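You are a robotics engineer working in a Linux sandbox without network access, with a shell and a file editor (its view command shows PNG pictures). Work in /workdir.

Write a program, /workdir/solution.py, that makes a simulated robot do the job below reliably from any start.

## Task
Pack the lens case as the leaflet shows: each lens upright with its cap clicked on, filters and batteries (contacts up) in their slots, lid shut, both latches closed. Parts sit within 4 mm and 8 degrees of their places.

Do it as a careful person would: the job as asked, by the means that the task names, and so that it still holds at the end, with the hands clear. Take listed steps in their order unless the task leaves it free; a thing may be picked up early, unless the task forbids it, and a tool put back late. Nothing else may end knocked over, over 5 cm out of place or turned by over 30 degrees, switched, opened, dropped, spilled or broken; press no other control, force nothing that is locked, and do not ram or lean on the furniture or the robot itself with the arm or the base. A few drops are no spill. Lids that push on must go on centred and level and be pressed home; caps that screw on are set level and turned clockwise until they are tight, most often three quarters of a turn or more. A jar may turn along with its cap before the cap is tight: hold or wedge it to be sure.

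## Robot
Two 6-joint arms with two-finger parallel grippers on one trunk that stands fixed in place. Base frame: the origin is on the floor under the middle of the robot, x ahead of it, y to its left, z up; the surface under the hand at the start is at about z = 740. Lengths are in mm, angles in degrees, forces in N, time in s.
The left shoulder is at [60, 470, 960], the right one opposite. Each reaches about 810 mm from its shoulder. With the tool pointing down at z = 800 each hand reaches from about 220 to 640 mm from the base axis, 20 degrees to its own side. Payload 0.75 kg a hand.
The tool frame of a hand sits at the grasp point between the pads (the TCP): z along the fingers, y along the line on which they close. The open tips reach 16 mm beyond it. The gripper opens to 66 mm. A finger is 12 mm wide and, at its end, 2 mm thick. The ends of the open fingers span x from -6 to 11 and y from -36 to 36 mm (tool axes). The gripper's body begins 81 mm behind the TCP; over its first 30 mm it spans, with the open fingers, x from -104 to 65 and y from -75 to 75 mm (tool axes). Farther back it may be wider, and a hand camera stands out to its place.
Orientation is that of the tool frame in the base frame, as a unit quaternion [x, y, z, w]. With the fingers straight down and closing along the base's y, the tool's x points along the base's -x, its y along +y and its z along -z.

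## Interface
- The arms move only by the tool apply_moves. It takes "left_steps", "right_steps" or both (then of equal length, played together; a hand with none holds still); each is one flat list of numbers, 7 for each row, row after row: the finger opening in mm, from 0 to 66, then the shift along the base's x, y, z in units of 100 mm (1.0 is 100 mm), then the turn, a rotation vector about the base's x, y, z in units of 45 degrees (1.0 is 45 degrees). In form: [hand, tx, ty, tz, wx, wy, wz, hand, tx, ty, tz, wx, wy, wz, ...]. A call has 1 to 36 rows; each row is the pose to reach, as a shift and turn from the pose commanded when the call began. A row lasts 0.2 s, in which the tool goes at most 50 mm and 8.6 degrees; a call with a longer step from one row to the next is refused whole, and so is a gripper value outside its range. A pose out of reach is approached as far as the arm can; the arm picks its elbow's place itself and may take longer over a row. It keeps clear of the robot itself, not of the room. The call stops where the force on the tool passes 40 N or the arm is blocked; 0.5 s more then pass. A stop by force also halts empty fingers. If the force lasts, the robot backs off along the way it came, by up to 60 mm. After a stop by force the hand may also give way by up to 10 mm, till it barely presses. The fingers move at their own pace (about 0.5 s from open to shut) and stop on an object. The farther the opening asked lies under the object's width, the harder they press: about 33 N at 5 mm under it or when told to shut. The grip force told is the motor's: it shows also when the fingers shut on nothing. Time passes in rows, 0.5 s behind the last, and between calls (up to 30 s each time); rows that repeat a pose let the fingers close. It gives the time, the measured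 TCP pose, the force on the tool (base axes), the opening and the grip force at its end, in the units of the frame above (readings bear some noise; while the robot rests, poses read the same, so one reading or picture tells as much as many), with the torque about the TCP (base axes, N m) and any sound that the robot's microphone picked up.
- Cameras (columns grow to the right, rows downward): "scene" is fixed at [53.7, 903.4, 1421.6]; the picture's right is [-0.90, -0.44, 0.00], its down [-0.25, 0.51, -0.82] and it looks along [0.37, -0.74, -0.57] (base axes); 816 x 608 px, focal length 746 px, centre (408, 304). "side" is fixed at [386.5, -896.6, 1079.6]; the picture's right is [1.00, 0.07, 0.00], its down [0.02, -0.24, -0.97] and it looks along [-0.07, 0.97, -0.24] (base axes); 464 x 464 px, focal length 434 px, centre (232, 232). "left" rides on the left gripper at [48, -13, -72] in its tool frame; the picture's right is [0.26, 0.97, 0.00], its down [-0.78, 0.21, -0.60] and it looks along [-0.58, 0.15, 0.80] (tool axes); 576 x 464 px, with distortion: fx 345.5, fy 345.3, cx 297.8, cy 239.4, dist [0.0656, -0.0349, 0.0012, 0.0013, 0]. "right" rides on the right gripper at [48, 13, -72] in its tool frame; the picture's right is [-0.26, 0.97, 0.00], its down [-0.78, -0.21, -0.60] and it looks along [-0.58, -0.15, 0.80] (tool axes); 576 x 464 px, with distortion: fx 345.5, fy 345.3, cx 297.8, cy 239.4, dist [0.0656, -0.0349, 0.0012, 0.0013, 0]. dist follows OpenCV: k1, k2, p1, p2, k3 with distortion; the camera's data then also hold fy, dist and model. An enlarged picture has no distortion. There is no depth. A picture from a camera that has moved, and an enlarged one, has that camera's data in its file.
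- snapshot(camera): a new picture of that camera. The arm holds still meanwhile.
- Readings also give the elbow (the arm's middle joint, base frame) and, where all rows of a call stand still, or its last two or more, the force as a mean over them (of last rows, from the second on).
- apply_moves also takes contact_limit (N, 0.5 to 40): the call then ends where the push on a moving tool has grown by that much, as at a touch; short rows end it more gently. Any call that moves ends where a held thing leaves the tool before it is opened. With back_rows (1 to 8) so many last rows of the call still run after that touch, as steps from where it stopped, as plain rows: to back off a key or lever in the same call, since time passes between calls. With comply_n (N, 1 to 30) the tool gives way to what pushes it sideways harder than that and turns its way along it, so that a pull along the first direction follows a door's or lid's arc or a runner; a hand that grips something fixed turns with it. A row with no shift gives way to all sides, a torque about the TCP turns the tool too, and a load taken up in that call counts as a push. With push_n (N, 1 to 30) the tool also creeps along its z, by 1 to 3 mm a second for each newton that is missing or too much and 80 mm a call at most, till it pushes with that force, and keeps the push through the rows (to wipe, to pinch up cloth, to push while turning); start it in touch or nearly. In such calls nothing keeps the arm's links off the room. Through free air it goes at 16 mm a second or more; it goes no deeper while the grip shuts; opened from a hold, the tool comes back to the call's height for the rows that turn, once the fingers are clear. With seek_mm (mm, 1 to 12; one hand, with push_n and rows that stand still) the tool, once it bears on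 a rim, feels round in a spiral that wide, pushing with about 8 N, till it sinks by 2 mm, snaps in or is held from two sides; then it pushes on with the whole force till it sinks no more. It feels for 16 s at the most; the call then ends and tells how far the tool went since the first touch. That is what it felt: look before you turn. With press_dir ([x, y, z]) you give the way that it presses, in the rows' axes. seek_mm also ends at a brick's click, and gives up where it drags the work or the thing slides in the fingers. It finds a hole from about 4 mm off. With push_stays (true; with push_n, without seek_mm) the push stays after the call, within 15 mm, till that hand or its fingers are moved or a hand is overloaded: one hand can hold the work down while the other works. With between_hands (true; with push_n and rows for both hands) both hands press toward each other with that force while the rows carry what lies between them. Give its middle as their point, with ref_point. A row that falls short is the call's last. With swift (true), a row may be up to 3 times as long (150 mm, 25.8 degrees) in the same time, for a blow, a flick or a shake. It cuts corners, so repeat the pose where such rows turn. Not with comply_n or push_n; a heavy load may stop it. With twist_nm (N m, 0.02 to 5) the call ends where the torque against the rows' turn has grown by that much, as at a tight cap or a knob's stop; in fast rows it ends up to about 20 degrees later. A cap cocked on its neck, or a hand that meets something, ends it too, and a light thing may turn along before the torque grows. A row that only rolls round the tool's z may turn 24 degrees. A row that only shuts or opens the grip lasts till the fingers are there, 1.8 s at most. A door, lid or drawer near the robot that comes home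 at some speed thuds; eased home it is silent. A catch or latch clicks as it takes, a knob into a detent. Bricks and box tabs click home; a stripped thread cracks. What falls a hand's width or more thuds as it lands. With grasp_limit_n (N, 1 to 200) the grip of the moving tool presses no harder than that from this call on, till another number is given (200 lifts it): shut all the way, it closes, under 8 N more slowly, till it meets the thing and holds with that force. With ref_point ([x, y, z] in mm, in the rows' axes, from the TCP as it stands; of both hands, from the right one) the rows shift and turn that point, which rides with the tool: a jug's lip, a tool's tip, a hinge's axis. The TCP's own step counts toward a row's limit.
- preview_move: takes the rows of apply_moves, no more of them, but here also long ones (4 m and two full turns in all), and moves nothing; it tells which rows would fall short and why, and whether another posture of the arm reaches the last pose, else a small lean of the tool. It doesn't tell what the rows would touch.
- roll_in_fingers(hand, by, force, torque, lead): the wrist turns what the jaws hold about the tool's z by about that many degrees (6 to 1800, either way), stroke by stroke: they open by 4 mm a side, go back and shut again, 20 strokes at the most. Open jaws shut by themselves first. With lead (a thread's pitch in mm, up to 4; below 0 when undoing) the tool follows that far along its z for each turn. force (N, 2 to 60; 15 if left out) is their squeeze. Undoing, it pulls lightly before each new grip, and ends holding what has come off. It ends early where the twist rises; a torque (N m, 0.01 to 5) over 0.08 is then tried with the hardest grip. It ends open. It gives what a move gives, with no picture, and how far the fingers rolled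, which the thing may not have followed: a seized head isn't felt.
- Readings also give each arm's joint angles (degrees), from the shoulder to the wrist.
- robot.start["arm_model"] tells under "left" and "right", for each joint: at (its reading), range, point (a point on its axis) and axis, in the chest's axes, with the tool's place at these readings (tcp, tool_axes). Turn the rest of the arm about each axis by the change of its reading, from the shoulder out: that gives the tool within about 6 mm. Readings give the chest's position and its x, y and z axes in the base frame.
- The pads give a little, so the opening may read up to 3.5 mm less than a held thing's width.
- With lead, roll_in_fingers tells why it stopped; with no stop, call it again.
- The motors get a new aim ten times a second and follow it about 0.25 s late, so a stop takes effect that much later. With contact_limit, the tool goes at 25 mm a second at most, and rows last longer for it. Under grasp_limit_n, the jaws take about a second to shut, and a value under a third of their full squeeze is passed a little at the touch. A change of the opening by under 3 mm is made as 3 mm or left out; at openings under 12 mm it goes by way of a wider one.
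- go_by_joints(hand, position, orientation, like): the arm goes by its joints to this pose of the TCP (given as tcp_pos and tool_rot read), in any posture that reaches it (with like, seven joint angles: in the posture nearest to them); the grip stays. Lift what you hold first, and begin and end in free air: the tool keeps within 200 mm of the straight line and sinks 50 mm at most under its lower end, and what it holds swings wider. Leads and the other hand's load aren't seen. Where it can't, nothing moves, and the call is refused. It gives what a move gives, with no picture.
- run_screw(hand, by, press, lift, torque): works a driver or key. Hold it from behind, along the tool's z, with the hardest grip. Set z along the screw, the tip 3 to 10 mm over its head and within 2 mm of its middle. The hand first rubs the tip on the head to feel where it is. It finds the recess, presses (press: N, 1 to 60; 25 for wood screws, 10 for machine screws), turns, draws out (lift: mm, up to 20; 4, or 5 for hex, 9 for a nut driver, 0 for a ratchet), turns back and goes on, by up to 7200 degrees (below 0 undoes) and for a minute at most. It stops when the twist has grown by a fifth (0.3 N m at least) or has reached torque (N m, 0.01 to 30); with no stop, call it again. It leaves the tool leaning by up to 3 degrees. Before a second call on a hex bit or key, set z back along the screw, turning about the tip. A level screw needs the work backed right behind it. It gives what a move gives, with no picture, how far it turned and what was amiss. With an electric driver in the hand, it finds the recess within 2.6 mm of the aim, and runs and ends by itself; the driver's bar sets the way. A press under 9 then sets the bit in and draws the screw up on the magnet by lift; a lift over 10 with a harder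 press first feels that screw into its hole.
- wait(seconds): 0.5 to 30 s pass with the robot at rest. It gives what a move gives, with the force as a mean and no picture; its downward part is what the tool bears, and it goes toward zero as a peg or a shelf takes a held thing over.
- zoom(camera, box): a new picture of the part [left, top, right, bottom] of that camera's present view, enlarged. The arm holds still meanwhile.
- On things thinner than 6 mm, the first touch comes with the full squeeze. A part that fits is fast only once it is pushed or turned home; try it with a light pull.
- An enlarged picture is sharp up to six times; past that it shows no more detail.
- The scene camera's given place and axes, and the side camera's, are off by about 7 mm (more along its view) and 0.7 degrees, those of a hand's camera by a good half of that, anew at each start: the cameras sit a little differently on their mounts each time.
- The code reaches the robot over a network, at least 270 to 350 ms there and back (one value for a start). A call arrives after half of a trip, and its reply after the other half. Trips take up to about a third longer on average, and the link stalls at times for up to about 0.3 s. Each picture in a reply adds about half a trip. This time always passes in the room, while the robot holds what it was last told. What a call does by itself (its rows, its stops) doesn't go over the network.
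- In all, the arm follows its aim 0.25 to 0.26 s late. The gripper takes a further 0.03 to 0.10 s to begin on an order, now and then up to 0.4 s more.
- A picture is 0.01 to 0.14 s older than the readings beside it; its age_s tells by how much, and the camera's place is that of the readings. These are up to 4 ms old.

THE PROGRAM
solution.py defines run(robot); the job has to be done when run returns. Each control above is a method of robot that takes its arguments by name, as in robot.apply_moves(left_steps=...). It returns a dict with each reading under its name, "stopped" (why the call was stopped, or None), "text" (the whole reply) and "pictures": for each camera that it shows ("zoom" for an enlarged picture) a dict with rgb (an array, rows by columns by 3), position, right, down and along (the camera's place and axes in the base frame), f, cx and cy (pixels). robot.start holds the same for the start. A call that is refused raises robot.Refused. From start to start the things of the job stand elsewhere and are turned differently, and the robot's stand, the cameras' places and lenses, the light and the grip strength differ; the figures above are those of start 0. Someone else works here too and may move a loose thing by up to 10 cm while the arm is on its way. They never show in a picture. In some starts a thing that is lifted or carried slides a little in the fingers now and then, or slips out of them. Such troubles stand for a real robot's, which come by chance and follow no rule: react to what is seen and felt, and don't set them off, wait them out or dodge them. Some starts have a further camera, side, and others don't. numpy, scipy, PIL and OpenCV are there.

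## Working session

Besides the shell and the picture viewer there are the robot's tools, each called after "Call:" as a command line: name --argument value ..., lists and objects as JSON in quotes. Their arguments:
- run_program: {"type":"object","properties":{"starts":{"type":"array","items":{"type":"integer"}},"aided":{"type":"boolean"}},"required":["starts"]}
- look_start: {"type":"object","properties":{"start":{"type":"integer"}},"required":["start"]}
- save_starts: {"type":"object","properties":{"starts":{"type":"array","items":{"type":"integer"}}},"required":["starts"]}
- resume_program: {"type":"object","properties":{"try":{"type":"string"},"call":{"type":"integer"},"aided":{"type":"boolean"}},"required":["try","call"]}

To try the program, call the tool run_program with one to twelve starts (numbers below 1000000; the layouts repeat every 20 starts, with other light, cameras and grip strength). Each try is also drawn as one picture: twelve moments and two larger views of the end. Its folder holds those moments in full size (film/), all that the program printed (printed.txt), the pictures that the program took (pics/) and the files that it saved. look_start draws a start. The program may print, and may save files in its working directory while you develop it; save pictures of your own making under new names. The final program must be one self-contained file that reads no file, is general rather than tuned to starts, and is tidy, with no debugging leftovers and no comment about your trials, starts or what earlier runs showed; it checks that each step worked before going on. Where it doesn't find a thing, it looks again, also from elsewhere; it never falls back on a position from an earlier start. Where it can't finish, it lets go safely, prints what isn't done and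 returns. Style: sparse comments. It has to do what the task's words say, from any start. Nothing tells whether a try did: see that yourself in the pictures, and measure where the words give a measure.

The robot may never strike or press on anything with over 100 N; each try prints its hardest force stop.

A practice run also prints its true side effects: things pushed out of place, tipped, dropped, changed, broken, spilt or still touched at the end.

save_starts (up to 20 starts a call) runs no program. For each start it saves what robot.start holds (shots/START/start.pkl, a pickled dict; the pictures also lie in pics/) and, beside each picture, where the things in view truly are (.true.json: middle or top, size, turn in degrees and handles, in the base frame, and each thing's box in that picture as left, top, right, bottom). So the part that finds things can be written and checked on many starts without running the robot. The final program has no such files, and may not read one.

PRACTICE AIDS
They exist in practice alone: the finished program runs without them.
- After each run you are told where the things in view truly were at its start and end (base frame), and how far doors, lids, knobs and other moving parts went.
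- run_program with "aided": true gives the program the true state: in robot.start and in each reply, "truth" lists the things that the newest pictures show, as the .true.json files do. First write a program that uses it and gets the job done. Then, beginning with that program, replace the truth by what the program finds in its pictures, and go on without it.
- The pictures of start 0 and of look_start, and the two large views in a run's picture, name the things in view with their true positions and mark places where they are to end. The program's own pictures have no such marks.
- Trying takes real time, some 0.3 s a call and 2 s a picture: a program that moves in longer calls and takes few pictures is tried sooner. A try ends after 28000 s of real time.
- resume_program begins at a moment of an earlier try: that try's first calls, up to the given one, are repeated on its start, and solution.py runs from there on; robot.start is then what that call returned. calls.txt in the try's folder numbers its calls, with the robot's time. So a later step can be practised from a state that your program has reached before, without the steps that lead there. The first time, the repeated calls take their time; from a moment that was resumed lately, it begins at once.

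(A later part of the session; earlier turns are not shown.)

```bash
cd /workdir; cat tools/sm.py tools/lg.sh exp/spy.py tools/rp.py; python3 tools/sm.py 026_start0 026_start4 026_start7 026_start14 026_start18 026_start13 | cut -c1-220 | head -120
```

```text
"""summary of spy logs: per part calls and setbacks"""
import sys,re,collections
for run in sys.argv[1:]:
    out=[];cur=None
    for l in open(f'/workdir/runs/{run}/log.txt'):
        m=re.match(r'\s*(\d+)\s+(\d+) (.*)',l)
        if not m: continue
        n,t,s=int(m[1]),int(m[2]),m[3]
        if s.startswith(('PACK','LID','LATCH','END')):
            w=s.split();name=(w[1][:2]+(w[2][0] if w[1]!='battery' else '')) if w[0]=='PACK' else s[:7] if w[0]!='END' else s
            cur=dict(name=name,n=n,ev=collections.Counter());out.append(cur)
        elif cur:
            if 'SETBACK' in s: cur['ev'][s.split("(",1)[1][1:24].split("'")[0]]+=1
            elif 'SEEK' in s: cur['ev']['seek']+=1
            elif s.startswith(' search'): cur['ev']['search']+=1
            elif s.startswith(' put at'): cur['ev']['put']+=1
            elif 'thud' in s: cur['ev']['thud']+=1
            elif 'click False' in s: cur['ev']['noclick']+=1
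    r=[]
    for a,b in zip(out,out[1:]+[None]):
        if a['ev']['put']==1: del a['ev']['put']
        if a['ev'] or not b: r.append(f"{a['name']}@{a['n']}"+('' if not b else f"+{b['n']-a['n']}")+'['+','.join(f"{k}{'' if v==1 else '*%d'%v}" for k,v in a['ev'].items())+']')
    print(run,' '.join(r))
#!/bin/bash
# lg.sh run from to [width] : log lines by call number
awk -v a=$2 -v b=$3 '$1>=a && $1<=b {$2="";print}' /workdir/runs/$1/log.txt | cut -c1-${4:-170}
import pickle, time, traceback
LOG = []
TXT = open('log.txt', 'w', buffering=1)
NAMES = {'wide': 'green', 'normal': 'blue', 'portrait': 'yellow', 'long': 'red', 'amber': 'amber', 'daylight': 'blue', 'dense': 'grey', 'camera': ''}
def f1(a): return np.round(np.asarray(a, float), 1).tolist()
class Spy:
    def __init__(s, r): s.r = r; s.start = r.start; s.Refused = r.Refused; s.truth = []; s.n = 0; s.t = 0; s.origin = None; s.see(r.start)
    def see(s, r):
        if r.get('truth'): s.truth = r['truth']
        s.t = r.get('time_s', s.t)
        for t in s.truth:
            if t['name'] == 'lens case' and s.origin is None: s.origin = np.array([t['centre'][0] + 6, t['centre'][1], 751])
    def __getattr__(s, k):
        def f(**kw):
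            r = getattr(s.r, k)(**kw); s.n += 1; s.see(r)
            LOG.append(dict(kind=k, n=s.n, kw=kw, r={a: b for a, b in r.items() if a not in ('pictures', 'text')}))
            if r.get('stopped') or r.get('heard') or 'since the first' in r.get('text', '') or 'short by' in r.get('text', ''):
                say('   !!', ' | '.join(l for l in r['text'].split('\n') if l and not l.startswith(('left_', 'right_', 'chest', 'time_s', 'truth', 'left joints', 'right joints')))[:170])
            return r
        return f
SPY = [None]
def say(*a): print(f'{SPY[0].n:4d} {SPY[0].t:6.0f}', *a, file=TXT)
def true(part):
    s = SPY[0]
    ts = [t for t in s.truth if 'size' in t and t['name'].split()[-1] == part.kind.family and NAMES.get(t['name'].split()[0]) == part.kind.colour]
    if not ts or s.origin is None: return 'T?'
    p = part.T[:3, 3] if part.T is not None else part.last if part.last is not None else np.zeros(3)
    t = min(ts, key=lambda t: np.linalg.norm(t['centre'] - s.origin - p))
    return f"true {f1(t['centre'] - s.origin)} t{t['tilt']}"
def desc(part): return f"{part.name} " + ('None' if part.T is None else f"{f1(part.T[:3, 3])} t{np.degrees(np.arccos(np.clip(part.T[2, 2], -1, 1))):.1f}") + ' ' + true(part)
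def hts(T): return f"{f1(T[:3, 3])} h{np.degrees(np.arctan2(T[1, 2], T[0, 2])):.0f} t{np.degrees(np.arccos(np.clip(-T[2, 2], -1, 1))):.0f} s{0 if T[2, 0] > 0 else 180}"
def wrap(cls, name, before=None, after=None):
    old = getattr(cls, name)
    def f(self, *a, **kw):
        pre = before(self, *a, **kw) if before else None
        r = old(self, *a, **kw)
        if after: after(self, r, pre, *a, **kw)
        return r
    setattr(cls, name, f)
SEEN = []
wrap(Sighting, '__init__', None, lambda s, r, pre, *a, **k: SEEN.append(s) if len(SEEN) < 60 else None)
def after_look(b, v, pre, hand, *a):
    d = difference(v.T, pre)
    LOG.append(dict(kind='look', n=SPY[0].n, side=hand.side, T=v.T, mount=hand.calib.mount, width=hand.width, score=v.score, case=b.case, lid=b.lid,
                    white=b.white[hand], parts=[p.T for p in b.parts], carried=b.parts.index(b.carried) if b.carried else None, q=hand.q, load=hand.load))
    say(f"    look {hand.side[0]} {v.score:.0f} d{np.linalg.norm(d[:3]):.1f}/{np.linalg.norm(d[3:]):.1f} case{f1(difference(b.case, np.eye(4))[[0, 1, 5]])}",
        ' '.join(f"{s.kind.colour[:1]}{s.kind.family[0]}{s.edges:.2f}/{s.colours:.1f}/{s.sight:.1f}" for s in SEEN[:8] if s.sight > 0.2),
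        (f'w{hand.width} n{len(SEEN)} ' + desc(b.carried)) if b.carried else '')
wrap(Bench, 'look', lambda b, hand, *a: (SEEN.clear(), hand.T @ hand.calib.mount)[1], after_look)
wrap(Bench, 'identify', lambda b, *a: [p for p in b.parts if p.T is None], lambda b, r, pre, *a: [say('  identify', desc(p)) for p in pre])
wrap(Bench, 'search', lambda b, p: say(' search', desc(p), p.last))
wrap(Bench, 'travel', lambda b, h, T, *a, **k: time.process_time(),
     lambda b, r, t, h, T, *a, **k: say(f"   travel {h.side[0]} {hts(T)} miss {f1(h.T[:3, 3] - T[:3, 3])} cpu {time.process_time() - t:.1f}"))
wrap(Hand, 'hop', None, lambda h, r, pre, T: say(f"   hop miss {f1(h.T[:3, 3] - T[:3, 3])} bias {f1(h.bias)}"))
wrap(Hand, 'follow', None, lambda h, r, pre, path, speed=35, fine=False: LOG.append(dict(kind='follow', n=SPY[0].n, side=h.side, goal=h.goal, q=h.q, bias=h.bias, load=h.load, fine=fine)))
wrap(Hand, 'hop', None, lambda h, r, pre, T: LOG.append(dict(kind='hop', n=SPY[0].n, side=h.side, goal=h.goal, q=h.q, bias=h.bias, load=h.load)))
wrap(Hand, 'fingers', None, lambda h, r, pre, g, f=200: say(f"   fingers {g:.0f} -> {h.width} at {f1(h.T[:3, 3])}"))
wrap(Hand, 'press', None, lambda h, r, pre, T, F, *a: say(f"   press {f1(F)} off {f1(h.T[:3, 3] - T[:3, 3])} force {LOG[-1]['r'][h.side + '_force']}"))
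wrap(Hand, 'seek', lambda h, r: say('   SEEK', f1(h.T[:3, 3])), lambda h, r, pre, *a: say('   sought', f1(h.T[:3, 3])))
wrap(Packer, 'pack', lambda b, p: say('PACK', desc(p)), lambda b, r, pre, p: say('DONE', desc(p)))
wrap(Packer, 'pick', lambda b, p: say(' pick', desc(p)))
wrap(Packer, 'plan', lambda b, *a: time.process_time(), lambda b, r, t, p, o: say(f"  plan {len(o)} options {len(r[0])} places cpu {time.process_time() - t:.1f}"))
wrap(Packer, 'destination', None, lambda b, r, pre, *a: say(' put at', f1(r[1][:3, 3]), f1(r[1][:3, 2]), 'depth', r[0].depth))
wrap(Packer, 'confirm', lambda *a: SEEN.clear(), lambda b, r, pre, p, T, v: say(f" confirm e{SEEN[0].edges:.2f} off {f1(offset(p.kind, SEEN[0].T, T))}", desc(p)))
wrap(Packer, 'click_on', None, lambda b, r, pre, p: say(' click', r, desc(p)))
wrap(Packer, 'inspect', None, lambda b, r, pre: say('inspect', [p.name for p in b.parts if not p.packed], [(round(s.edges, 2), round(s.sight, 1)) for s in SEEN[-9:]]))
wrap(Packer, 'recover', lambda b: say(' SETBACK', (lambda e: (str(e[1])[:90], [f.name for f in traceback.extract_tb(e[2]) if f.name != 'f'][-4:]))(__import__('sys').exc_info())))
def moving(): return [(t['name'][:10], t['now']) for t in SPY[0].truth if 'now' in t]
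wrap(Job, 'shut_lid', lambda b: say('LID'), lambda b, r, pre: say(moving()))
wrap(Job, 'lid_is_shut', None, lambda b, r, pre: say(' shut?', r, moving()))
wrap(Job, 'close_latch', lambda b, h, o: say('LATCH', h.side), lambda b, r, pre, h, o: say(b.latches, moving()))
plain_do = Job.do
def do(self):
    try: return plain_do(self)
    except Exception: say(traceback.format_exc()); raise
Job.do = do
plain_run = run
def run(robot):
    SPY[0] = Spy(robot)
    try: plain_run(SPY[0])
    except Exception: say(traceback.format_exc()); raise
    finally:
        say('END cpu', round(time.process_time()))
        pickle.dump(LOG, open('log.pkl', 'wb'))
"""replay helpers: views from a spy log"""
exec(open('/workdir/tools/dev.py').read())
from PIL import Image
from shut import *
def looks(run):
    log=load(run);files=sorted((f for f in glob.glob(f'/workdir/runs/{run}/pics/*.png') if not os.path.basename(f).startswith('000')),key=lambda f:int(os.path.basename(f).split('_')[0]))
    at=dict(zip([e['n'] for e in log if e['kind']=='snapshot'],files))
    return {e['n']:dict(e,file=at.get(e['n'])) for e in log if e['kind']=='look'}
def view_at(run,e):
    base=e['file'][:-4]
    pic=json.load(open(base+'.json'));pic['rgb']=np.array(Image.open(base+'.png').convert('RGB'))
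    v=View(pic);v.T=e['mount'];v.blind=v.cover(finger_hulls(e['width']),4);v.T=e['T'];v.maps=colour_maps(v,e["white"],e["case"]);v.e=e
    return v
def bench_at(e):
    b=Job.__new__(Job);b.parts=[Part(k) for k in KINDS];b.case=e['case'];b.lid=e['lid'];b.latches=dict.fromkeys(LATCHES,LATCH_OPEN)
    for p,T in zip(b.parts,e['parts']): p.T=T
    b.busy=[];b.carried=None if e['carried'] is None else b.parts[e['carried']];b.white={}
    return b
def truth_at(run,n):
    o=None;last=[]
    for e in load(run):
        ts=(e.get('r') or {}).get('truth',[])
        for t in ts:
            if t['name']=='lens case' and o is None: o=np.array([t['centre'][0]+6,t['centre'][1],751])
        if ts and e['n']<=n: last=ts
    return [dict(t,p=np.array(t['centre'])-o,kind=kind_of(t['name'])) for t in last if 'size' in t and kind_of(t['name'])]
def show(T): return f"{np.round(T[:3,3],1)} t{np.degrees(np.arccos(np.clip(T[2,2],-1,1))):.1f}"
def pic_of(f):
    pic=json.load(open(f[:-4]+'.json'));pic['rgb']=np.array(Image.open(f).convert('RGB'));return pic
def draw_kit(v,case=np.eye(4)):
    im=(255*(np.clip(v.img,0,255)/255)**0.7).astype(np.uint8).copy()
    for P,c in ((MAT_LINES.P,(255,0,255)),(carry(case,case_outline(v.eye).P),(0,255,255))):
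        for p in v.project(P[v.sees(P)]): cv2.circle(im,tuple(np.round(p).astype(int).tolist()),1,c,-1)
    return im
class Replay:
    """a Job whose hands show the logged pictures"""
    def __init__(s,run):
        s.run=run;s.L=looks(run);s.log=load(run);n=int(run.split('start')[1]);s.b=b=bench_at(s.L[min(s.L)]);b.case=np.eye(4);b.hands=[];b.rng=np.random.default_rng(0)
        files=sorted((f for f in glob.glob(f'/workdir/runs/{run}/pics/*.png') if not os.path.basename(f).startswith('000')),key=lambda f:int(os.path.basename(f).split('_')[0]))
        s.files=dict(zip([e['n'] for e in s.log if e['kind']=='snapshot'],files))
        st=pickle.load(open(f'/workdir/shots/{n%20}/start.pkl','rb'))
        for k,side in enumerate(('left','right')):
            h=Hand.__new__(Hand);h.side=side;h.sign=1-2*k;h.chain=Chain(st['arm_model'][side],np.array(st['chest position']));h.load=0;h.bias=np.zeros(6);h.grip=66.
            e=next(e for e in s.L.values() if e['side']==side);h.q=e['q'];h.width=e['width']
            h.given=inv(h.chain.fk(e['q']))@View(pic_of(e['file'])).read;h.calib=Calibration(h.chain,e['mount'])
            h.call=lambda c,camera,h=h:{'pictures':{camera:pic_of(h.file)}}
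            h.file=s.files[e['n']-1];h.calib.restart(inv(find_case(h.picture(),751)));b.hands.append(h)
    def hand(s,n):
        e=s.L[n];h=s.b.hands[e['side']=='right'];h.q,h.width,h.file,h.load=e['q'],e['width'],e['file'],e['load'];return h
    def state(s,n):
        """calibration as of look n (from the logged camera poses), parts as logged"""
        for k,e in s.L.items():
            if k<=n and e['score']>60 and (k<40 or k>n-60):
                h=s.hand(k);h.calib.learn(e['q'],e['T'],np.diag([4,4,4,100,100,100.]))
        e=s.L[n];b=s.b;b.case=e['case'];b.lid=e['lid']
        for p,T in zip(b.parts,e['parts']): p.T=T;p.packed=T is not None and bool(np.all(np.abs(T[:2,3])<CASE)) and T[2,3]<90
        b.carried=None if e['carried'] is None else b.parts[e['carried']]
        return b
026_start0 grl@38+52[stopped in row 6 (left ,search*2,it is not where it was ] rel@146+33[seek] amf@307+29[seek] grf@360+25[seek] LID@460+14[stopped in row 36 (righ] LID@474+16[stopped in row 36 (righ] END cpu 68@490[]
026_start4 yel@91+31[seek] blc@190+46[put*13,no clear way*12] amf@296+33[seek] blf@329+26[seek] ba@376+37[it lies otherwise than ,seek*2] ba@413+91[put*3,stopped in row 5 (left ,search,seek] blc@504+50[put*13,no clear wa
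026_start7 bll@63+30[seek] yel@93+28[seek] grc@149+54[put*2] rec@263+62[put*2,the fingers did not get] amf@325+43[put*2] blf@368+57[put*2,it is not where it was ,search] ba@472+28[seek] LID@500+7[out of reach] LID@507+6[
026_start14 rel@107+33[seek] grc@140+71[search] blf@331+55[put*2] ba@432+89[put*3,seek*2,it does not go in,no hand can bring it to*3,search*2] blf@521+34[search*2] ba@555+25[no hand can bring it to*3,search*2] ba@580+42[
026_start18 rel@107+68[stopped in row 5 (left ,search*2,it is not where it was ,seek] grc@175+53[put*2] amf@329+47[put*2] END cpu 82@533[]
026_start13 bll@69+60[it is not where it was ,search*2,stopped in row 6 (left ] yel@129+23[seek] rel@152+54[it is not where it was ,search*2,seek] grc@206+68[put*3,out of reach] ba@469+39[seek*2] END cpu 86@561[]
```

```bash
cd /workdir; bash tools/lg.sh 026_start0 38 62 200; echo; bash tools/lg.sh 026_start0 458 490 220; echo; bash tools/lg.sh 026_start18 107 130 200; echo;  bash tools/lg.sh 026_start13 69 100 200
```

```text
38  look r 153 d0.5/0.1 case[-0.1, 0.1, 0.0]
38  identify green lens [26.0, 187.3, 25.1] t0.1 true [26.0, 187.0, 25.0] t0
38  identify blue lens [112.9, 386.9, 27.7] t0.1 true [113.0, 387.0, 28.0] t0
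38  identify yellow lens [119.6, 225.3, 31.0] t0.1 true [120.0, 225.0, 31.0] t0
38  identify red lens [-120.5, 235.4, 34.1] t0.5 true [-121.0, 235.0, 34.0] t0
38  identify green cap [-63.8, -363.4, 5.9] t0.0 true [-64.0, -364.0, 5.0] t0
38  identify blue cap [174.5, -323.4, 2.1] t23.6 true [175.0, -324.0, 2.0] t24
38  identify yellow cap [72.1, -219.6, 5.5] t0.0 true [72.0, -220.0, 5.0] t0
38  identify red cap [25.1, -319.5, 5.6] t0.0 true [25.0, -320.0, 5.0] t0
38  identify amber filter [-75.1, -264.4, 26.9] t0.4 true [-75.0, -265.0, 27.0] t0
38  identify blue filter [-74.7, -314.5, 26.8] t0.2 true [-75.0, -315.0, 27.0] t0
38  identify grey filter [-74.7, -215.3, 27.2] t0.1 true [-75.0, -215.0, 27.0] t0
38  identify battery [-11.9, 326.0, 28.0] t0.2 true [-12.0, 326.0, 28.0] t0
38  identify battery [-25.9, 257.3, 27.9] t0.2 true [-26.0, 257.0, 28.0] t0
38  PACK green lens [26.0, 187.3, 25.1] t0.1 true [26.0, 187.0, 25.0] t0
38  pick green lens [26.0, 187.3, 25.1] t0.1 true [26.0, 187.0, 25.0] t0
38  plan 14 options 1 places cpu 0.2
39  travel r [-80.0, -420.0, 260.0] h0 t10 s180 miss [1.1, 0.6, 1.5] cpu 0.0
40  fingers 58 -> 58.1 at [-80.4, 420.7, 260.7]
41  travel l [25.4, 191.1, 98.0] h60 t0 s180 miss [-0.6, -0.3, -0.3] cpu 0.0
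42  look l 152 d0.2/0.1 case[-0.1, -0.1, 0.0] gl0.77/0.5/1.0 yl0.73/0.5/0.4 b0.91/0.7/1.0 b0.72/0.4/1.0 b0.93/0.7/1.0 b0.76/0.5/1.0
43  hop miss [0.0, 0.5, 0.7] bias [0.0, 0.0, -0.0, -0.1, -0.0, -0.0]
44  look l 140 d0.3/0.0 case[-0.1, -0.1, 0.0] gl0.67/0.5/1.0 yl0.82/0.4/0.2 b0.94/0.7/1.0 b0.76/0.4/1.0 b0.93/0.7/1.0 b0.74/0.5/1.0
46  fingers 0 -> 42.7 at [25.8, 192.1, 50.0]
47  !! stopped in row 6 (left hand): the held thing left the tool; the commanded pose is now the measured one
49  SETBACK ('stopped in row 6 (left hand): the held thing left the tool; the commanded pose is now the ', ['move', 'follow', 'send', 'halted'])
52  fingers 66 -> 65.9 at [35.1, 187.6, 143.7]
53  look l 204 d0.6/0.1 case[-0.1, -0.1, -0.1] yl0.71/0.5/0.7 b0.95/0.8/1.0 b0.79/0.5/1.0
53  search green lens None true [26.0, 187.0, 25.0] t0 [ 31.12358135 184.47506192 76.13910124]
55  travel l [42.7, 182.1, 197.1] h-60 t15 s0 miss [0.1, -0.5, -0.1] cpu 0.0
56  look l 358 d0.3/0.1 case[-0.0, 0.1, -0.0] yl0.88/0.6/0.7
56  identify green lens [26.6, 187.1, 25.0] t0.2 true [26.0, 187.0, 25.0] t0
57  travel l [13.5, 178.5, 146.9] h-160 t5 s0 miss [1.6, 1.5, 0.9] cpu 0.0
58  look l 235 d0.2/0.0 case[0.0, 0.1, -0.0] yl0.78/0.6/1.0 b0.95/0.7/1.0 b0.81/0.5/1.0
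58  pick green lens [26.6, 187.0, 25.2] t0.3 true [26.0, 187.0, 25.0] t0
58  plan 13 options 1 places cpu 0.2
59  fingers 58 -> 57.8 at [14.6, 180.2, 148.0]
60  travel l [25.5, 190.8, 98.1] h-2 t0 s0 miss [0.2, -0.5, 1.2] cpu 0.0
61  look l 129 d0.2/0.0 case[0.0, -0.1, -0.0] gl0.16/-0.3/1.0 yl0.70/0.6/0.5 b0.95/0.8/1.0 b0.77/0.5/1.0 b0.94/0.7/1.0 b0.76/0.5/1.0
61  SETBACK ('it is not where it was taken to be', ['pack', 'pick', 'miss'])

459  travel r [-15.3, -19.8, 221.2] h40 t25 s0 miss [3.0, -0.9, 1.7] cpu 0.0
460  look r 67 d0.1/0.1 case[0.0, 0.0, -0.0]
460  shut? False [('lens case ', -0.0)]
460  LID
461  fingers 66 -> 64.0 at [-12.2, -20.5, 223.0]
463  travel r [141.3, -183.1, 184.7] h95 t91 s0 miss [2.4, -0.3, 4.4] cpu 0.1
465  !! stops so far: 1, the hardest at 46 N | stopped in row 36 (right hand): the force on the tool passed its limit at 46 N (the readings are from after the stop); the commande
467  SETBACK ('stopped in row 36 (right hand): the force on the tool passed its limit at 46 N (the readin', ['move', 'follow', 'send', 'halted'])
469  fingers 66 -> 65.9 at [-35.6, -136.7, 134.8]
470  look r 14 d0.0/0.0 case[0.0, 0.0, -0.0]
473  travel r [-15.3, -19.8, 221.2] h40 t25 s0 miss [2.6, -2.9, 1.8] cpu 0.1
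474  look r 66 d0.1/0.0 case[0.0, 0.0, -0.0]
474  shut? False [('lens case ', -0.0), ('right case', 75.0)]
474  LID
475  fingers 66 -> 65.9 at [-12.7, -22.4, 223.2]
477  travel r [141.3, -183.1, 184.7] h95 t91 s0 miss [-1.1, 0.1, 1.8] cpu 0.1
480  !! stops so far: 2, the hardest at 48 N | stopped in row 36 (right hand): the force on the tool passed its limit at 48 N (the readings are from after the stop); the commande
482  SETBACK ('stopped in row 36 (right hand): the force on the tool passed its limit at 48 N (the readin', ['move', 'follow', 'send', 'halted'])
484  fingers 66 -> 65.9 at [-34.2, -137.6, 136.3]
485  look r 16 d0.0/0.0 case[0.0, 0.0, -0.0]
488  travel r [-15.3, -19.8, 221.2] h40 t25 s0 miss [2.9, -2.3, 2.3] cpu 0.1
489  look r 68 d0.1/0.0 case[0.0, 0.0, -0.0]
489  shut? False [('lens case ', -0.0), ('right case', 75.0)]
489  Traceback (most recent call last):
490  travel r [-80.0, -420.0, 260.0] h0 t10 s180 miss [0.1, 1.1, 0.7] cpu 0.0
490  END cpu 68

107  look l 92 d0.2/0.1 case[0.5, 0.4, -0.1]
107  confirm e0.71 off [1.0, 0.5, 0.5] yellow lens [28.8, -27.7, 39.3] t0.2 true [29.0, -28.0, 39.0] t0
107  DONE yellow lens [28.8, -27.7, 39.3] t0.2 true [29.0, -28.0, 39.0] t0
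107  PACK red lens [-46.7, 368.0, 33.9] t0.0 true [-47.0, 368.0, 34.0] t0
107  pick red lens [-46.7, 368.0, 33.9] t0.0 true [-47.0, 368.0, 34.0] t0
107  plan 17 options 1 places cpu 0.3
108  fingers 66 -> 66.0 at [28.2, -22.1, 101.9]
110  travel l [-44.9, 366.1, 100.3] h135 t30 s180 miss [-1.5, 2.2, -1.1] cpu 0.1
111  look l 14 d0.0/0.0 case[0.5, 0.4, -0.1] rl0.64/0.3/0.8 b0.78/0.4/0.5 b0.55/0.2/0.6
112  hop miss [-0.6, 1.6, -0.5] bias [-0.2, 0.2, -0.2, 0.1, 0.2, -0.0]
113  look l 13 d0.0/0.0 case[0.5, 0.4, -0.1] rl0.62/0.3/0.9 b0.74/0.3/0.4 b0.54/0.2/0.5
114  hop miss [-1.2, -0.6, -0.8] bias [-0.3, 0.2, -0.2, 0.1, 0.2, -0.0]
115  look l 14 d0.0/0.0 case[0.5, 0.4, -0.1] rl0.63/0.3/0.9 b0.77/0.3/0.4 b0.56/0.2/0.5
117  fingers 0 -> 57.6 at [-45.3, 366.4, 67.6]
118  !! stopped in row 5 (left hand): the held thing left the tool; the commanded pose is now the measured one
120  SETBACK ('stopped in row 5 (left hand): the held thing left the tool; the commanded pose is now the ', ['move', 'follow', 'send', 'halted'])
123  fingers 66 -> 66.0 at [-35.9, 367.7, 158.1]
124  look l 5 d0.0/0.0 case[0.5, 0.4, -0.1] b0.79/0.6/1.0 b0.56/0.4/1.0
124  search red lens None true [-47.0, 369.0, 34.0] t0 [-42.02246448 370.35237521 84.6248392 ]
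126  travel l [-35.5, 378.5, 199.6] h-20 t15 s0 miss [0.4, 0.2, 0.1] cpu 0.0
127  look l 132 d0.4/0.1 case[0.5, 0.4, -0.1]
127  identify red lens [-46.7, 369.2, 34.0] t0.3 true [-47.0, 369.0, 34.0] t0
128  travel l [-55.5, 355.9, 159.0] h-160 t5 s0 miss [0.8, 1.8, -0.0] cpu 0.0
129  look l 95 d1.0/0.3 case[0.5, 0.4, -0.1] b0.93/0.7/0.8 b0.82/0.5/0.8 b0.71/0.6/0.6 b0.61/0.5/0.6
129  pick red lens [-46.7, 369.3, 34.0] t0.5 true [-47.0, 369.0, 34.0] t0
129  plan 17 options 1 places cpu 0.2
130  fingers 66 -> 66.0 at [-51.7, 357.3, 158.0]

69  look l 202 d0.6/0.1 case[0.0, 0.6, 0.2]
69  confirm e0.74 off [1.3, 0.0, 1.4] green lens [26.1, 104.3, 33.3] t0.5 true [27.0, 103.0, 33.0] t0
69  DONE green lens [26.1, 104.3, 33.3] t0.5 true [27.0, 103.0, 33.0] t0
69  PACK blue lens [119.9, 325.0, 27.8] t0.2 true [120.0, 325.0, 28.0] t0
69  pick blue lens [119.9, 325.0, 27.8] t0.2 true [120.0, 325.0, 28.0] t0
69  plan 17 options 1 places cpu 0.2
70  fingers 63 -> 62.7 at [18.7, 108.8, 96.4]
72  travel l [119.8, 324.6, 100.2] h89 t20 s180 miss [1.3, 3.0, 1.7] cpu 0.1
73  look l 44 d1.1/0.1 case[0.0, 0.6, 0.2] bl0.55/0.4/0.9 rl0.78/0.0/0.3
73  SETBACK ('it is not where it was taken to be', ['pack', 'pick', 'miss'])
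76  fingers 66 -> 65.7 at [123.2, 327.5, 136.1]
77  look l 48 d0.3/0.1 case[0.0, 0.6, 0.2] rl0.78/0.0/0.4
77  search blue lens None true [120.0, 325.0, 28.0] t0 [119.91939963 325.28220314 27.86184464]
78  travel l [130.7, 329.1, 206.6] h-40 t15 s0 miss [-0.0, -0.5, -1.1] cpu 0.0
79  look l 199 d0.6/0.1 case[0.0, 0.5, 0.2]
79  identify blue lens [120.0, 324.5, 28.0] t0.3 true [120.0, 325.0, 28.0] t0
80  travel l [104.5, 317.4, 159.5] h180 t5 s0 miss [0.8, 2.6, -0.2] cpu 0.0
81  look l 106 d0.4/0.0 case[0.0, 0.5, 0.2] yl0.77/0.4/0.6
81  pick blue lens [119.9, 324.7, 27.9] t0.6 true [120.0, 325.0, 28.0] t0
81  plan 17 options 1 places cpu 0.3
82  fingers 63 -> 62.7 at [106.7, 319.6, 158.8]
83  travel l [119.6, 327.6, 100.3] h-85 t31 s180 miss [-1.3, -0.5, -0.9] cpu 0.0
84  look l 166 d0.4/0.3 case[-0.1, 0.1, 0.0] bl0.62/0.3/0.8 yl0.80/0.5/0.6 b0.92/0.6/0.7 b0.66/0.4/0.7
85  hop miss [-0.3, -0.2, -0.0] bias [-0.2, 0.1, -0.0, -0.1, 0.1, -0.2]
86  look l 152 d0.2/0.1 case[-0.2, -0.0, -0.0] bl0.64/0.3/0.9 yl0.66/0.5/0.6 b0.93/0.6/0.3 b0.65/0.3/0.5
88  fingers 0 -> 48.0 at [120.4, 327.9, 56.7]
89  !! stopped in row 6 (left hand): the held thing left the tool; the commanded pose is now the measured one
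91  SETBACK ('stopped in row 6 (left hand): the held thing left the tool; the commanded pose is now the ', ['move', 'follow', 'send', 'halted'])
94  fingers 66 -> 66.0 at [132.0, 322.9, 159.2]
95  look l 150 d0.3/0.1 case[-0.3, 0.0, -0.0] yl0.79/0.4/0.9 b0.95/0.0/0.4 b0.90/0.0/0.2
95  search blue lens None true [128.0, 320.0, 28.0] t0 [127.37641873 319.81390211 86.8232379 ]
97  travel l [107.6, 316.4, 206.6] h20 t15 s0 miss [1.1, 2.0, -1.3] cpu 0.0
98  look l 324 d0.5/0.0 case[-0.2, 0.0, -0.0]
98  identify blue lens [128.2, 319.8, 28.1] t0.0 true [128.0, 320.0, 28.0] t0
99  travel l [68.0, 278.5, 138.7] h40 t45 s0 miss [1.7, 1.6, 0.1] cpu 0.0
100  look l 149 d0.1/0.1 case[-0.2, 0.0, -0.0] yl0.84/0.5/1.0 b0.89/0.7/1.0 b0.86/0.5/1.0
100  pick blue lens [128.1, 320.0, 28.3] t0.1 true [128.0, 320.0, 28.0] t0
100  plan 17 options 1 places cpu 0.2
```

```bash
cd /workdir; bash tools/lg.sh 026_start0 444 460 260; echo; bash tools/lg.sh 026_start0 61 72 200; for s in 2 5 10 12 13 15 18 19; do grep -A14 ' LID' runs/026_start$s/log.txt | grep -E 'shut\?|!!|look' | cut -c1-130 | head -3; done
```

```text
445  look l 96 d0.1/0.1 case[-0.3, 0.1, -0.0] rc0.68/0.0/0.2
445  confirm e0.91 off [1.4, -0.1, 0.8] battery [-49.3, -99.0, 36.0] t0.2 true [-49.0, -99.0, 36.0] t0
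445  DONE battery [-49.3, -99.0, 36.0] t0.2 true [-49.0, -99.0, 36.0] t0
446  travel l [-23.5, 78.4, 176.2] h100 t5 s0 miss [1.3, -1.3, -1.3] cpu 0.0
447  look l 245 d0.7/0.1 case[0.1, -0.0, -0.0] gc0.80/0.4/1.0 bc0.74/0.4/0.9 yc0.77/0.6/1.0 af0.64/0.4/0.5 bf0.74/0.1/0.5 gf0.81/0.0/0.2
448  travel l [-43.3, -55.0, 174.6] h0 t25 s0 miss [2.2, 0.5, 3.3] cpu 0.0
449  look l 126 d0.3/0.0 case[0.0, 0.0, -0.0] bc0.65/0.4/0.6 yc0.83/0.4/0.9 rc0.84/0.5/1.0 bf0.89/0.4/0.3
449  inspect [] [(np.float64(0.8), np.float64(1.2)), (np.float64(0.71), np.float64(1.5)), (np.float64(0.78), np.float64(1.9)), (np.float64(0.86), np.float64(2.0)), (np.float64(0.75), np.float64(0.5)), (np.float64(0.82), np.float64(0.8)), (np.float64(0.89), np.
449  LID
450  travel l [-80.0, 420.0, 260.0] h0 t10 s180 miss [2.5, 2.3, 3.3] cpu 0.0
451  fingers 66 -> 64.0 at [-80.4, -424.8, 261.1]
452  travel r [141.3, -183.1, 184.7] h95 t91 s0 miss [1.9, 0.2, -0.1] cpu 0.0
457  [('right case', 75.0), ('lens case ', -0.0)]
459  travel r [-15.3, -19.8, 221.2] h40 t25 s0 miss [3.0, -0.9, 1.7] cpu 0.0
460  look r 67 d0.1/0.1 case[0.0, 0.0, -0.0]
460  shut? False [('lens case ', -0.0)]
460  LID

61  look l 129 d0.2/0.0 case[0.0, -0.1, -0.0] gl0.16/-0.3/1.0 yl0.70/0.6/0.5 b0.95/0.8/1.0 b0.77/0.5/1.0 b0.94/0.7/1.0 b0.76/0.5/1.0
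61  SETBACK ('it is not where it was taken to be', ['pack', 'pick', 'miss'])
64  fingers 66 -> 65.9 at [25.8, 189.2, 134.1]
65  look l 193 d0.6/0.0 case[-0.1, -0.0, -0.1] yl0.68/0.6/0.9 b0.95/0.7/1.0 b0.78/0.5/1.0
65  search green lens None true [-59.0, 177.0, 25.0] t0 [ 26.605096 186.98632276 25.18087879]
66  travel l [20.3, 177.0, 197.1] h-60 t15 s0 miss [-0.6, -1.1, -0.5] cpu 0.0
67  look l 342 d0.3/0.1 case[-0.0, 0.1, -0.0]
67  identify green lens [-59.2, 176.8, 25.1] t0.2 true [-59.0, 177.0, 25.0] t0
68  travel l [-63.7, 161.8, 147.0] h-120 t5 s0 miss [0.3, 0.8, 3.2] cpu 0.0
69  look l 216 d0.8/0.2 case[0.2, 0.2, -0.0] rl0.77/0.0/0.7 b0.93/0.7/1.0 b0.79/0.5/1.0
69  pick green lens [-59.1, 176.8, 25.3] t0.2 true [-59.0, 177.0, 25.0] t0
69  plan 12 options 1 places cpu 0.2
70  fingers 58 -> 57.8 at [-64.5, 161.0, 150.0]
71  travel l [-57.3, 171.2, 98.1] h108 t10 s0 miss [-0.2, -1.0, -0.3] cpu 0.0
72  look l 299 d0.2/0.2 case[0.0, 0.1, 0.0] gl0.81/0.3/1.0 b0.81/0.7/0.6 b0.80/0.5/0.5
 442   1093     look r 79 d0.2/0.1 case[0.6, -0.2, 0.2]  
 442   1093  shut? True [('lens case ', -0.0), ('right case', 75.0)]
 449   1112     look l 42 d0.3/0.1 case[0.6, -0.2, 0.2]  
 396    960     look r 67 d0.1/0.1 case[-0.1, 0.1, 0.0]  
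 396    960  shut? True [('lens case ', -0.0), ('right case', 75.0)]
 403    978     look l 48 d0.2/0.0 case[-0.1, 0.1, 0.0]  
 454   1101     look r 62 d0.3/0.1 case[0.0, -0.6, 0.0]  
 454   1101  shut? True [('lens case ', -0.0), ('right case', 75.0)]
 462   1125     look l 45 d0.4/0.1 case[0.0, -0.6, 0.0]  
 427   1051     look r 59 d0.1/0.1 case[0.0, -0.3, 0.0]  
 427   1051  shut? True [('lens case ', -0.0), ('right case', 75.0)]
 434   1069     look l 43 d0.2/0.1 case[0.0, -0.3, 0.0]  
 518   1252     look r 58 d0.1/0.0 case[0.1, -0.3, 0.0]  
 518   1252  shut? True [('lens case ', -0.0)]
 526   1275     look l 52 d0.2/0.0 case[0.1, -0.3, 0.0]  
 478   1217     look r 83 d0.1/0.1 case[-0.4, -0.5, 0.0]  
 478   1217  shut? True [('lens case ', -0.0), ('right case', 75.0)]
 486   1241     look l 50 d0.3/0.0 case[-0.4, -0.5, 0.0]  
 490   1169     look r 60 d0.2/0.1 case[0.1, -0.0, -0.0]  
 490   1169  shut? True [('lens case ', -0.0), ('right case', 75.0)]
 497   1187     look l 49 d0.3/0.0 case[0.1, -0.0, -0.0]  
 441   1088     look r 60 d0.3/0.3 case[-0.2, -0.2, 0.0]  
 441   1088  shut? True [('lens case ', -0.0), ('right case', 75.0)]
 449   1112     look l 54 d0.1/0.0 case[-0.2, -0.2, 0.0]  
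```

```bash
cd /workdir; cat src/search.py src/parts.py
```

```text
import numpy as np
from parts import *

AREA = np.array([[-185.0, -410.0], [270.0, 640.0]])
FLAT = np.diag([3, 3, 0.3, 0.3, 0.3, 6.0]) ** 2
PLACED = np.diag([2, 2, 3, 3, 3, 3.0]) ** 2
STUCK = np.diag([3, 3, 3, 8, 8, 5.0]) ** 2
LOOSE = np.diag([3, 3, 1.5, 6, 6, 6.0]) ** 2


def ground(pts, case):
    """Height of the surface under each point."""
    z = np.full(pts.shape[:-1], TABLE)
    for solid in (MAT_SOLID, RACK_SOLID):
        z[np.all(np.abs(pts - solid.T[:3, 3])[..., :2] < solid.half[:2], -1)] = solid.T[2, 3] + solid.half[2]
    local = carry(inv(case), pts)[..., :2]
    over = np.all(np.abs(local) < CASE, -1)
    x, y = local[over].T
    hollow = [np.hypot(x - LENS_ROW, y - at) < r for at, r in LENS_HOLES.values()] \
        + [(abs(x - SLOT_ROW) < 26) & (abs(y - at) < 4.5) for at in FILTER_SLOTS.values()] \
        + [(abs(x - SLOT_ROW) < 20) & (abs(y - at) < 11.5) for at in BATTERY_SLOTS]
    z[over] = np.where(np.any(hollow, 0), FLOOR, FOAM)
    return z


def lowered(kind, R, p, case):
    """The places p, moved up or down till parts with turns R touch the ground."""
    pts = kind.hull @ np.swapaxes(R, -1, -2) + p[..., None, :]
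    return p + np.max(ground(pts, case) - pts[..., 2], -1)[..., None] * UP


def rests(kind):
    """The turns in which a part can lie on level ground."""
    ways = {"lens": [(0, 0, 1), (180, 0, 1), (90, 0, 20)], "cap": [(0, 0, 1), (180, 0, 1)],
            "filter": [(0, 0, 10), (90, 0, 5)], "battery": [(0, 0, 10), (180, 0, 10), (90, 0, 20), (90, 90, 20)]}
    return [np.array([rz(18 * k) @ ry(tilt) @ rz(roll) for k in range(n)]) for tilt, roll, n in ways[kind.family]]


def levelled(kind, T):
    """The nearest turn with a face, or a round part's side, straight down."""
    R = T[:3, :3]
    axes = [R[:, 2], unit(UP - R[2, 2] * R[:, 2])] if kind.round else R.T
    up = max((s * a for a in axes for s in (-1, 1)), key=lambda a: a[2])
    return rot(unit(np.cross(up, UP)) * np.arccos(min(1, up[2]))) @ R


def support(kind, views, R, p, solids):
    """How well the colours in all views bear out each pose."""
    total, weight = np.zeros(len(p)), np.full(len(p), 0.15)
    for view in views:
        for seen in np.array_split(np.flatnonzero(view.sees(p + 10 * UP, solids)), len(p) // 2000 + 1):
            found, share = kind.evidence(view, R[seen], p[seen])
            total[seen] += found
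            weight[seen] += share
    return total / weight


def grid_over(area, case, step=5.0):
    grid = np.stack(np.meshgrid(*[np.arange(a, b, step) for a, b in area.T], [0.0]), -1).reshape(-1, 3)
    in_case = np.all(np.abs(carry(inv(case), grid)[:, :2]) < CASE, 1)
    return grid + np.where(in_case, FOAM, ground(grid, case))[:, None] * UP


def guesses(kind, views, grid, solids, count):
    """The likeliest poses on a grid of points of the ground."""
    found = []
    for turns in rests(kind):
        p = grid + np.abs(turns[0][2]) @ kind.half * UP
        votes = sum(view.sees(p, solids) * sample(view.maps[np.unique(kind.probe_colours)].max(0), view.project(p) / 2 + 0.75)
                    for view in views)
        p = p[votes > 0.1]
        for solid in solids:
            p = p[solid.distance(p) > min(kind.half) - 3]
        if len(p):
            scores = np.array([support(kind, views, np.broadcast_to(R, (len(p), 3, 3)), p, solids) for R in turns])
            score, turn = scores.max(0) - 0.1 * (turns[0][2, 2] < -0.5), scores.argmax(0)
            for rank in range(count):
                k = np.argmax(score)
                found.append((score[k], rank, pose(turns[turn[k]], p[k])))
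                score[np.linalg.norm(p - p[k], axis=1) < 22] = -1
    found.sort(key=lambda f: -f[0])
    return [T for k, (score, rank, T) in enumerate(found) if score > 0.1 and (k < count or rank < 3)]


def polish(kind, views, T, case, solids):
    """A pose near T, level or not, that suits the colours better."""
    rng = np.random.default_rng(0)
    for spread in (1.0, 0.8, 0.6, 0.4, 0.25):
        R = Rotation.from_rotvec(rng.normal(size=(120, 3)) * 0.25 * spread).as_matrix() @ T[:3, :3]
        p = lowered(kind, R, T[:3, 3] + rng.normal(size=(120, 3)) * 4 * spread, case)
        best = np.argsort(-support(kind, views, R, p, solids))[:10]
        T = pose(Rotation.from_matrix(R[best]).mean().as_matrix(), p[best].mean(0))
    return T


class Sighting:
    """A pose fitted to a part's edges, and how sure the pictures make it."""
    SURE = 0.72

    def __init__(self, kind, views, T, cov, solids, reach=8.0):
        self.T, self.edges, self.sight = refit(kind, views, T, cov, solids, reach)
        self.kind, self.solid = kind, kind.solid.moved(self.T)
        self.colours = support(kind, views, self.T[None, :3, :3], self.T[None, :3, 3], solids)[0]
        self.score = (self.edges + 0.5 * self.colours) * min(1, 0.5 + self.sight)

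    def clashes(self, solid):
        return solid.distance(carry(self.T, self.kind.hull)).min() < -5 or solid.distance(self.T[:3, 3]) < 0


def either_way(kind, views, T, cov, solids, reach=8.0):
    """A sighting near T; a battery may prove to have its contacts at the other end."""
    seen = Sighting(kind, views, T, cov, solids, reach)
    if kind.family == "battery":
        other = Sighting(kind, views, T @ pose(rx(180)), cov, solids, reach)
        if other.score > seen.score + 0.06:
            return other
    return seen


def precarious(kind, T, case, solids):
    """How unlikely it is that a part stays leaning in this pose."""
    hull = carry(T, kind.hull)
    heights = ground(hull, case)
    gaps = hull[:, 2] - heights
    props = np.any([np.abs(s.distance(hull)) < 3 for s in solids], 0)
    footing = (hull[props | (gaps < 3.5)] - T[:3, 3]) @ circle((0, 0, 0), 1, 12).P.T
    falls = footing.max(0, initial=-99).min() < -5 or np.ptp(heights) == 0 and not props.any()
    return 0.07 + 0.3 * falls + 0.04 * np.clip(abs(gaps.min()) - 2.5, 0, 4 if props.any() else 20)


def resting(kind, views, T, case, solids):
    """The best sighting near T of a part that lies on the ground, level or leaning."""
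    loose = either_way(kind, views, T, LOOSE, solids)
    loose.score -= precarious(kind, loose.T, case, solids)
    options = [loose]
    for near in (T, loose.T):
        R = levelled(kind, near)
        p = lowered(kind, R, near[:3, 3], case)
        if abs(p[2] - near[2, 3]) < 6:
            options.append(either_way(kind, views, pose(R, p), FLAT, solids))
    for option in options:
        option.score -= 0.2 * (abs(option.T[2, 0]) < 0.5 if kind.family == "filter" else option.T[2, 2] < -0.5)
    return max(options, key=lambda s: s.score)


def shaken(seen, views, case, solids):
    """A doubtful fit may have caught on the wrong edges, so tilts all round it are tried."""
    for _ in range(2):
        if seen.edges < 0.75:
            tilted = [nudged(seen.T, np.r_[0, 0, 0, way]) for way in circle((0, 0, 0), 10, 7).P]
            seen = max([seen] + [resting(seen.kind, views, T, case, solids) for T in tilted], key=lambda s: s.score)
    return seen


def sightings(kind, views, grid, case, solids):
    rough, found = [], []
    for T in guesses(kind, views, grid, solids, 14):
        near = [view for view in views if view.sees(T[None, :3, 3] + 10 * UP, solids)[0]]
        rough.append((Sighting(kind, near, T, FLAT, solids).score, T, near))
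    for _, T, near in sorted(rough, key=lambda r: -r[0])[:4]:
        seen = resting(kind, near, T, case, solids)
        if seen.edges < 0.75:
            seen = max(seen, resting(kind, near, polish(kind, near, T, case, solids), case, solids), key=lambda s: s.score)
        found.append(shaken(seen, near, case, solids) if seen.score > 0.55 else seen)
    return found


def identify(kinds, views, grid, case, solids, hints, errors):
    """Sightings of as many of the kinds as can be found; the surest come first and rule out their places.

    Errors are pairs of a kind and a place where it was taken to be and was not.
    """
    def merit(s):
        return s.score - 0.12 * sum(kind is s.kind and np.linalg.norm(p - s.T[:3, 3]) < 35 for kind, p in errors)

    left, found, solids = list(kinds), [], list(solids)
    while left:
        pool = [s for kind in dict.fromkeys(left) for s in sightings(kind, views, grid, case, solids)] + hints
        pool = [s for s in pool if s.kind in left and not any(s.clashes(f.solid) for f in found)]
        bar = max(Sighting.SURE, max(map(merit, pool), default=0) - 0.35)
        before = len(found)
        for s in sorted(pool, key=merit, reverse=True):
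            if merit(s) >= bar and s.kind in left and not any(s.clashes(f.solid) for f in found):
                found.append(s)
                solids.append(s.solid)
                left.remove(s.kind)
        if len(found) == before:
            break
    return found
import numpy as np
from calib import *

# Colours as (log red/green, log blue/green, log brightness) against the mat's: middle and spread.
COLOURS = {"black": [((0.2, -0.1, -0.95), (0.06, 0.07, 0.38)), ((0.04, -0.02, -1.5), (0.13, 0.12, 0.42)),
                     ((0.43, -0.27, -1.75), (0.15, 0.12, 0.28))],
           "green": [((-0.25, -0.4, -0.3), (0.13, 0.11, 0.4)), ((-0.5, -0.6, -0.65), (0.13, 0.12, 0.45))],
           "blue": [((-0.06, 0.28, -0.3), (0.1, 0.09, 0.5)), ((-0.25, 0.38, -0.7), (0.13, 0.11, 0.45))],
           "yellow": [((0.43, -0.95, -0.15), (0.07, 0.35, 0.45))], "red": [((0.95, -0.16, -0.35), (0.22, 0.08, 0.5))],
           "amber": [((0.7, -0.85, -0.35), (0.1, 0.27, 0.5))],
           "grey": [((0.19, -0.13, -0.2), (0.05, 0.06, 0.42)), ((0.33, -0.3, -0.65), (0.05, 0.06, 0.25))],
           "gold": [((0.34, -0.5, -0.25), (0.06, 0.18, 0.4))],
           "mat": [((0, 0, -0.1), (0.045, 0.045, 0.35))], "foam": [((0.18, -0.08, -0.33), (0.05, 0.05, 0.12))]}
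COLOUR_INDEX = {name: k for k, name in enumerate(COLOURS)}


def log_colour(rgb):
    c = np.log(rgb + 2.5)
    return np.stack([c[..., 0] - c[..., 1], c[..., 2] - c[..., 1], np.log(rgb.mean(-1) + 2.5)], -1)


def mat_colour(view, case, solids):
    """How the mat's colour comes out in a picture, judged by what it shows of the mat and the foam; or None."""
    mat = np.stack(np.meshgrid(np.arange(-98, 150, 19.7), np.arange(-368, 370, 19.9), [0.0]), -1).reshape(-1, 3)
    foam = carry(case, [(x, y, FOAM + 0.5) for x in (-81, -13, 81) for y in range(-130, 131, 10)])
    colours = np.vstack([log_colour(sample(view.img, view.project(P[view.sees(P, solids)]))) - offset
                         for P, offset in ((mat, 0), (foam, np.array(COLOURS["foam"][0][0])))])
    if len(colours) < 16:
        return None
    return np.median(colours[colours[:, 2] >= np.percentile(colours[:, 2], 45)], 0)


def colour_maps(view, white, case):
    """For each colour and pixel, at half size and with a border: +1 where it has that colour, -1 where not, 0 unseen."""
    x = log_colour(cv2.resize(view.img, None, fx=0.5, fy=0.5, interpolation=cv2.INTER_AREA)) - np.float32(white)
    near = np.array([np.max([np.exp(-0.5 * np.sum(((x - np.float32(m)) / np.float32(s)) ** 2, -1)) for m, s in blobs], 0)
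                     for blobs in COLOURS.values()])
    foam = near[-1] * view.cover([FOAM_SOLID.moved(case).points(100)])[::2, ::2]
    rivals = near[-2] + foam * np.isin(list(COLOURS), ("black", "grey"))[:, None, None] + 0.1
    maps = (2.2 * near / (near + rivals) - 1)[:-2] * (1 - view.blind[::2, ::2])
    return np.pad(np.float32(maps), ((0, 0), (1, 1), (1, 1)))


class Kind:
    """The shape and the looks of a part; its z points up when it is packed, its x is its thinnest way."""

    def __init__(self, family, colour, half, body, paint, contour):
        self.family, self.colour, self.half, self.contour = family, colour, np.array(half, float), contour
        self.round = family in ("lens", "cap")
        self.solid = Solid(np.eye(4), half, self.round)
        self.mass = 8 * np.prod(half) * 1.4e-6
        self.hull = self.solid.points(6)
        P, normals, area = self.skin()
        colours = np.array([COLOUR_INDEX[paint(p, n) or body] for p, n in zip(P, normals)])
        self.body = COLOUR_INDEX[body]
        halo = Contour().drum(half[0], -half[2], half[2], 14, 25) if self.round else Contour().box(self.half, 17)
        self.probes = np.float32(np.vstack([P, halo.all.P + 4.5 * unit(halo.a + halo.b)]))
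        self.probe_colours = np.r_[colours, np.full(len(halo.a), self.body)]
        self.facing = np.float32(normals * (area * np.where(colours == self.body, 1, 2.5))[:, None])
        self.halo = np.float32([halo.a, halo.b])

    def skin(self):
        """Points spread over the surface, with their normals and areas."""
        r, h, P, normals, area = self.half[0], self.half[2], [], [], []
        if self.round:
            rows = int(np.ceil(h / 5))
            for z in np.linspace(h - min(9, h / 2), 4 - h, rows) if rows > 2 else [1.5]:
                ring = circle((0, 0, z), r, 14)
                P, normals, area = P + [ring.P], normals + [ring.out], area + [np.full(14, 0.9 * r * h / rows)]
            for end in (UP, -UP):
                for share, n, part in ((0.2, 3, 0.12), (0.48, 9, 0.26), (0.8, 14, 0.62)):
                    P, normals = P + [circle(end * h, share * r, n).P], normals + [np.tile(end, (n, 1))]
                    area.append(np.full(n, np.pi * r * r * part / n))
        else:
            counts = np.ceil(self.half / 5)
            ticks = [((np.arange(n) + 0.5) * 2 / n - 1) * size for n, size in zip(counts, self.half)]
            for k, normal in enumerate(np.vstack([np.eye(3), -np.eye(3)])):
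                face = [[normal[j] * self.half[j]] if j == k % 3 else ticks[j] for j in range(3)]
                P.append(np.stack(np.meshgrid(*face), -1).reshape(-1, 3))
                normals.append(np.tile(normal, (len(P[-1]), 1)))
                area.append(np.full(len(P[-1]), np.prod(np.delete(2 * self.half / counts, k % 3))))
        return np.vstack(P), np.vstack(normals), np.concatenate(area)

    def evidence(self, view, R, p):
        """How well a picture's colours bear out poses with turns R and places p (-1 to 1), and the share in sight."""
        to_eye = np.float32(unit(np.einsum("hij,hi->hj", R, view.eye - p)))
        skin = np.maximum(to_eye @ self.facing.T, 0)
        halo = np.float32((to_eye @ self.halo[0].T) * (to_eye @ self.halo[1].T) < 0)
        weights = np.hstack([0.65 * skin / skin.sum(1, keepdims=True), -0.35 * halo / (halo.sum(1, keepdims=True) + 0.1)])
        C = view.T[:3, :3]
        Q = np.float32(C.T @ R) @ self.probes.T + np.float32((p - view.eye) @ C)[:, :, None]
        depth = np.maximum(Q[:, 2], 1)
        u, v = (np.clip(Q[:, k] / depth * np.float32(view.f[k] / 2) + np.float32(view.c[k] / 2 + 1.25), 0,
                        view.maps.shape[2 - k] - 1).astype(np.int32) for k in (0, 1))
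        found = view.maps[self.probe_colours, v, u]
        return np.sum(weights * found, 1), np.sum(np.abs(weights) * (found != 0), 1)


def lens_kind(colour, r, length):
    h = length / 2
    contour = Contour().drum(r - 0.3, 1.9 - h, h - 0.5, 48, 4)
    for z, side in ((h - 4.5, UP), (h - 16, -UP)):
        ring = circle((0, 0, z), r, 40)
        contour.mark(Outline(ring.P, ring.D, side, colour=TINT[colour]), ring.out)
    ring = circle((0, 0, 8.9 - h), r - 0.3, 30)
    contour.mark(Outline(ring.P, ring.D, UP, colour=GREY, ridge=True, weight=0.5), ring.out)
    contour.mark(circle((0, 0, h - 1.2), r - 3.0, 30, colour=-GREY, weight=0.5), UP)
    contour.mark(circle((0, 0, h - 3.8), r - 7.1, 40), UP)
    return Kind("lens", colour, (r, r, h), "black", lambda p, n: colour if h - 14 < p[2] < h - 4 else None, contour)


def cap_kind(colour, r):
    contour = Contour().drum(r, -2.2, 4.1, 48, 9).mark(circle((0, 0, 5.5), 0.62 * r, 48, colour=TINT[colour]), UP)
    return Kind("cap", colour, (r, r, 5.5), "black",
                lambda p, n: colour if n[2] > 0.5 and np.hypot(*p[:2]) < 0.6 * r else None, contour)


def filter_kind(colour):
    half = np.array([3.5, 25, 25])
    return Kind("filter", colour, half, colour, lambda p, n: None, Contour().box(half, 2.5, 1.2, 1, crease=0.6))


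def battery_kind():
    half = np.array([10.5, 19, 28])
    contour = Contour().box(half, 2.5, 3.0)
    for y in (-9, -3, 3, 9):
        contour.mark(rectangle((0, y, 28), 4.3 * X, 1.3 * Y, 2.5, 0.4, colour=TINT["yellow"]), UP)
    for face in (X, -X):
        contour.mark(rectangle(10.5 * face + 5.4 * UP, 15 * Y, 14 * UP, 3, colour=GREY), face)

    def paint(p, n):
        if n[2] > 0.5 and abs(p[0]) < 4 and abs(p[1]) < 10:
            return "gold"
        return "grey" if abs(n[0]) > 0.5 and abs(p[1]) < 15 and -9 < p[2] < 19 else None
    return Kind("battery", "", half, "black", paint, contour)


LENS_SIZES = {"green": (22.0, 50.0), "blue": (24.5, 56.0), "yellow": (27.0, 62.0), "red": (29.5, 68.0)}
KINDS = [lens_kind(colour, *size) for colour, size in LENS_SIZES.items()] \
    + [cap_kind(colour, size[0]) for colour, size in LENS_SIZES.items()] \
    + [filter_kind(colour) for colour in FILTER_SLOTS] + [battery_kind()] * 2


def refit(kind, views, T, cov, solids, reach=8.0, start=None):
    """A part's pose near T from its edges in the views; also the share of them that is matched, and that in sight."""
    info, B = np.linalg.inv(cov), T if start is None else start
    for far, scales in ((reach, np.geomspace(reach, 3, 5)), (4, [3, 2, 1.5, 1.5])):
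        links, sight = [], 0.0
        for view in views:
            whole = kind.contour.seen_from(carry(inv(B), view.eye))
            outline = whole[view.sees(carry(B, whole.P), solids)]
            links.append((Matches(view, outline, far, B), None, 0))
            sight += outline.weight.sum() / whole.weight.sum()
        (B,), _, scores = fit(links, [B], [T], info, scales)
    return B, sum(scores) / (sum(m.weight.sum() for m, _, _ in links) + 3), sight
```

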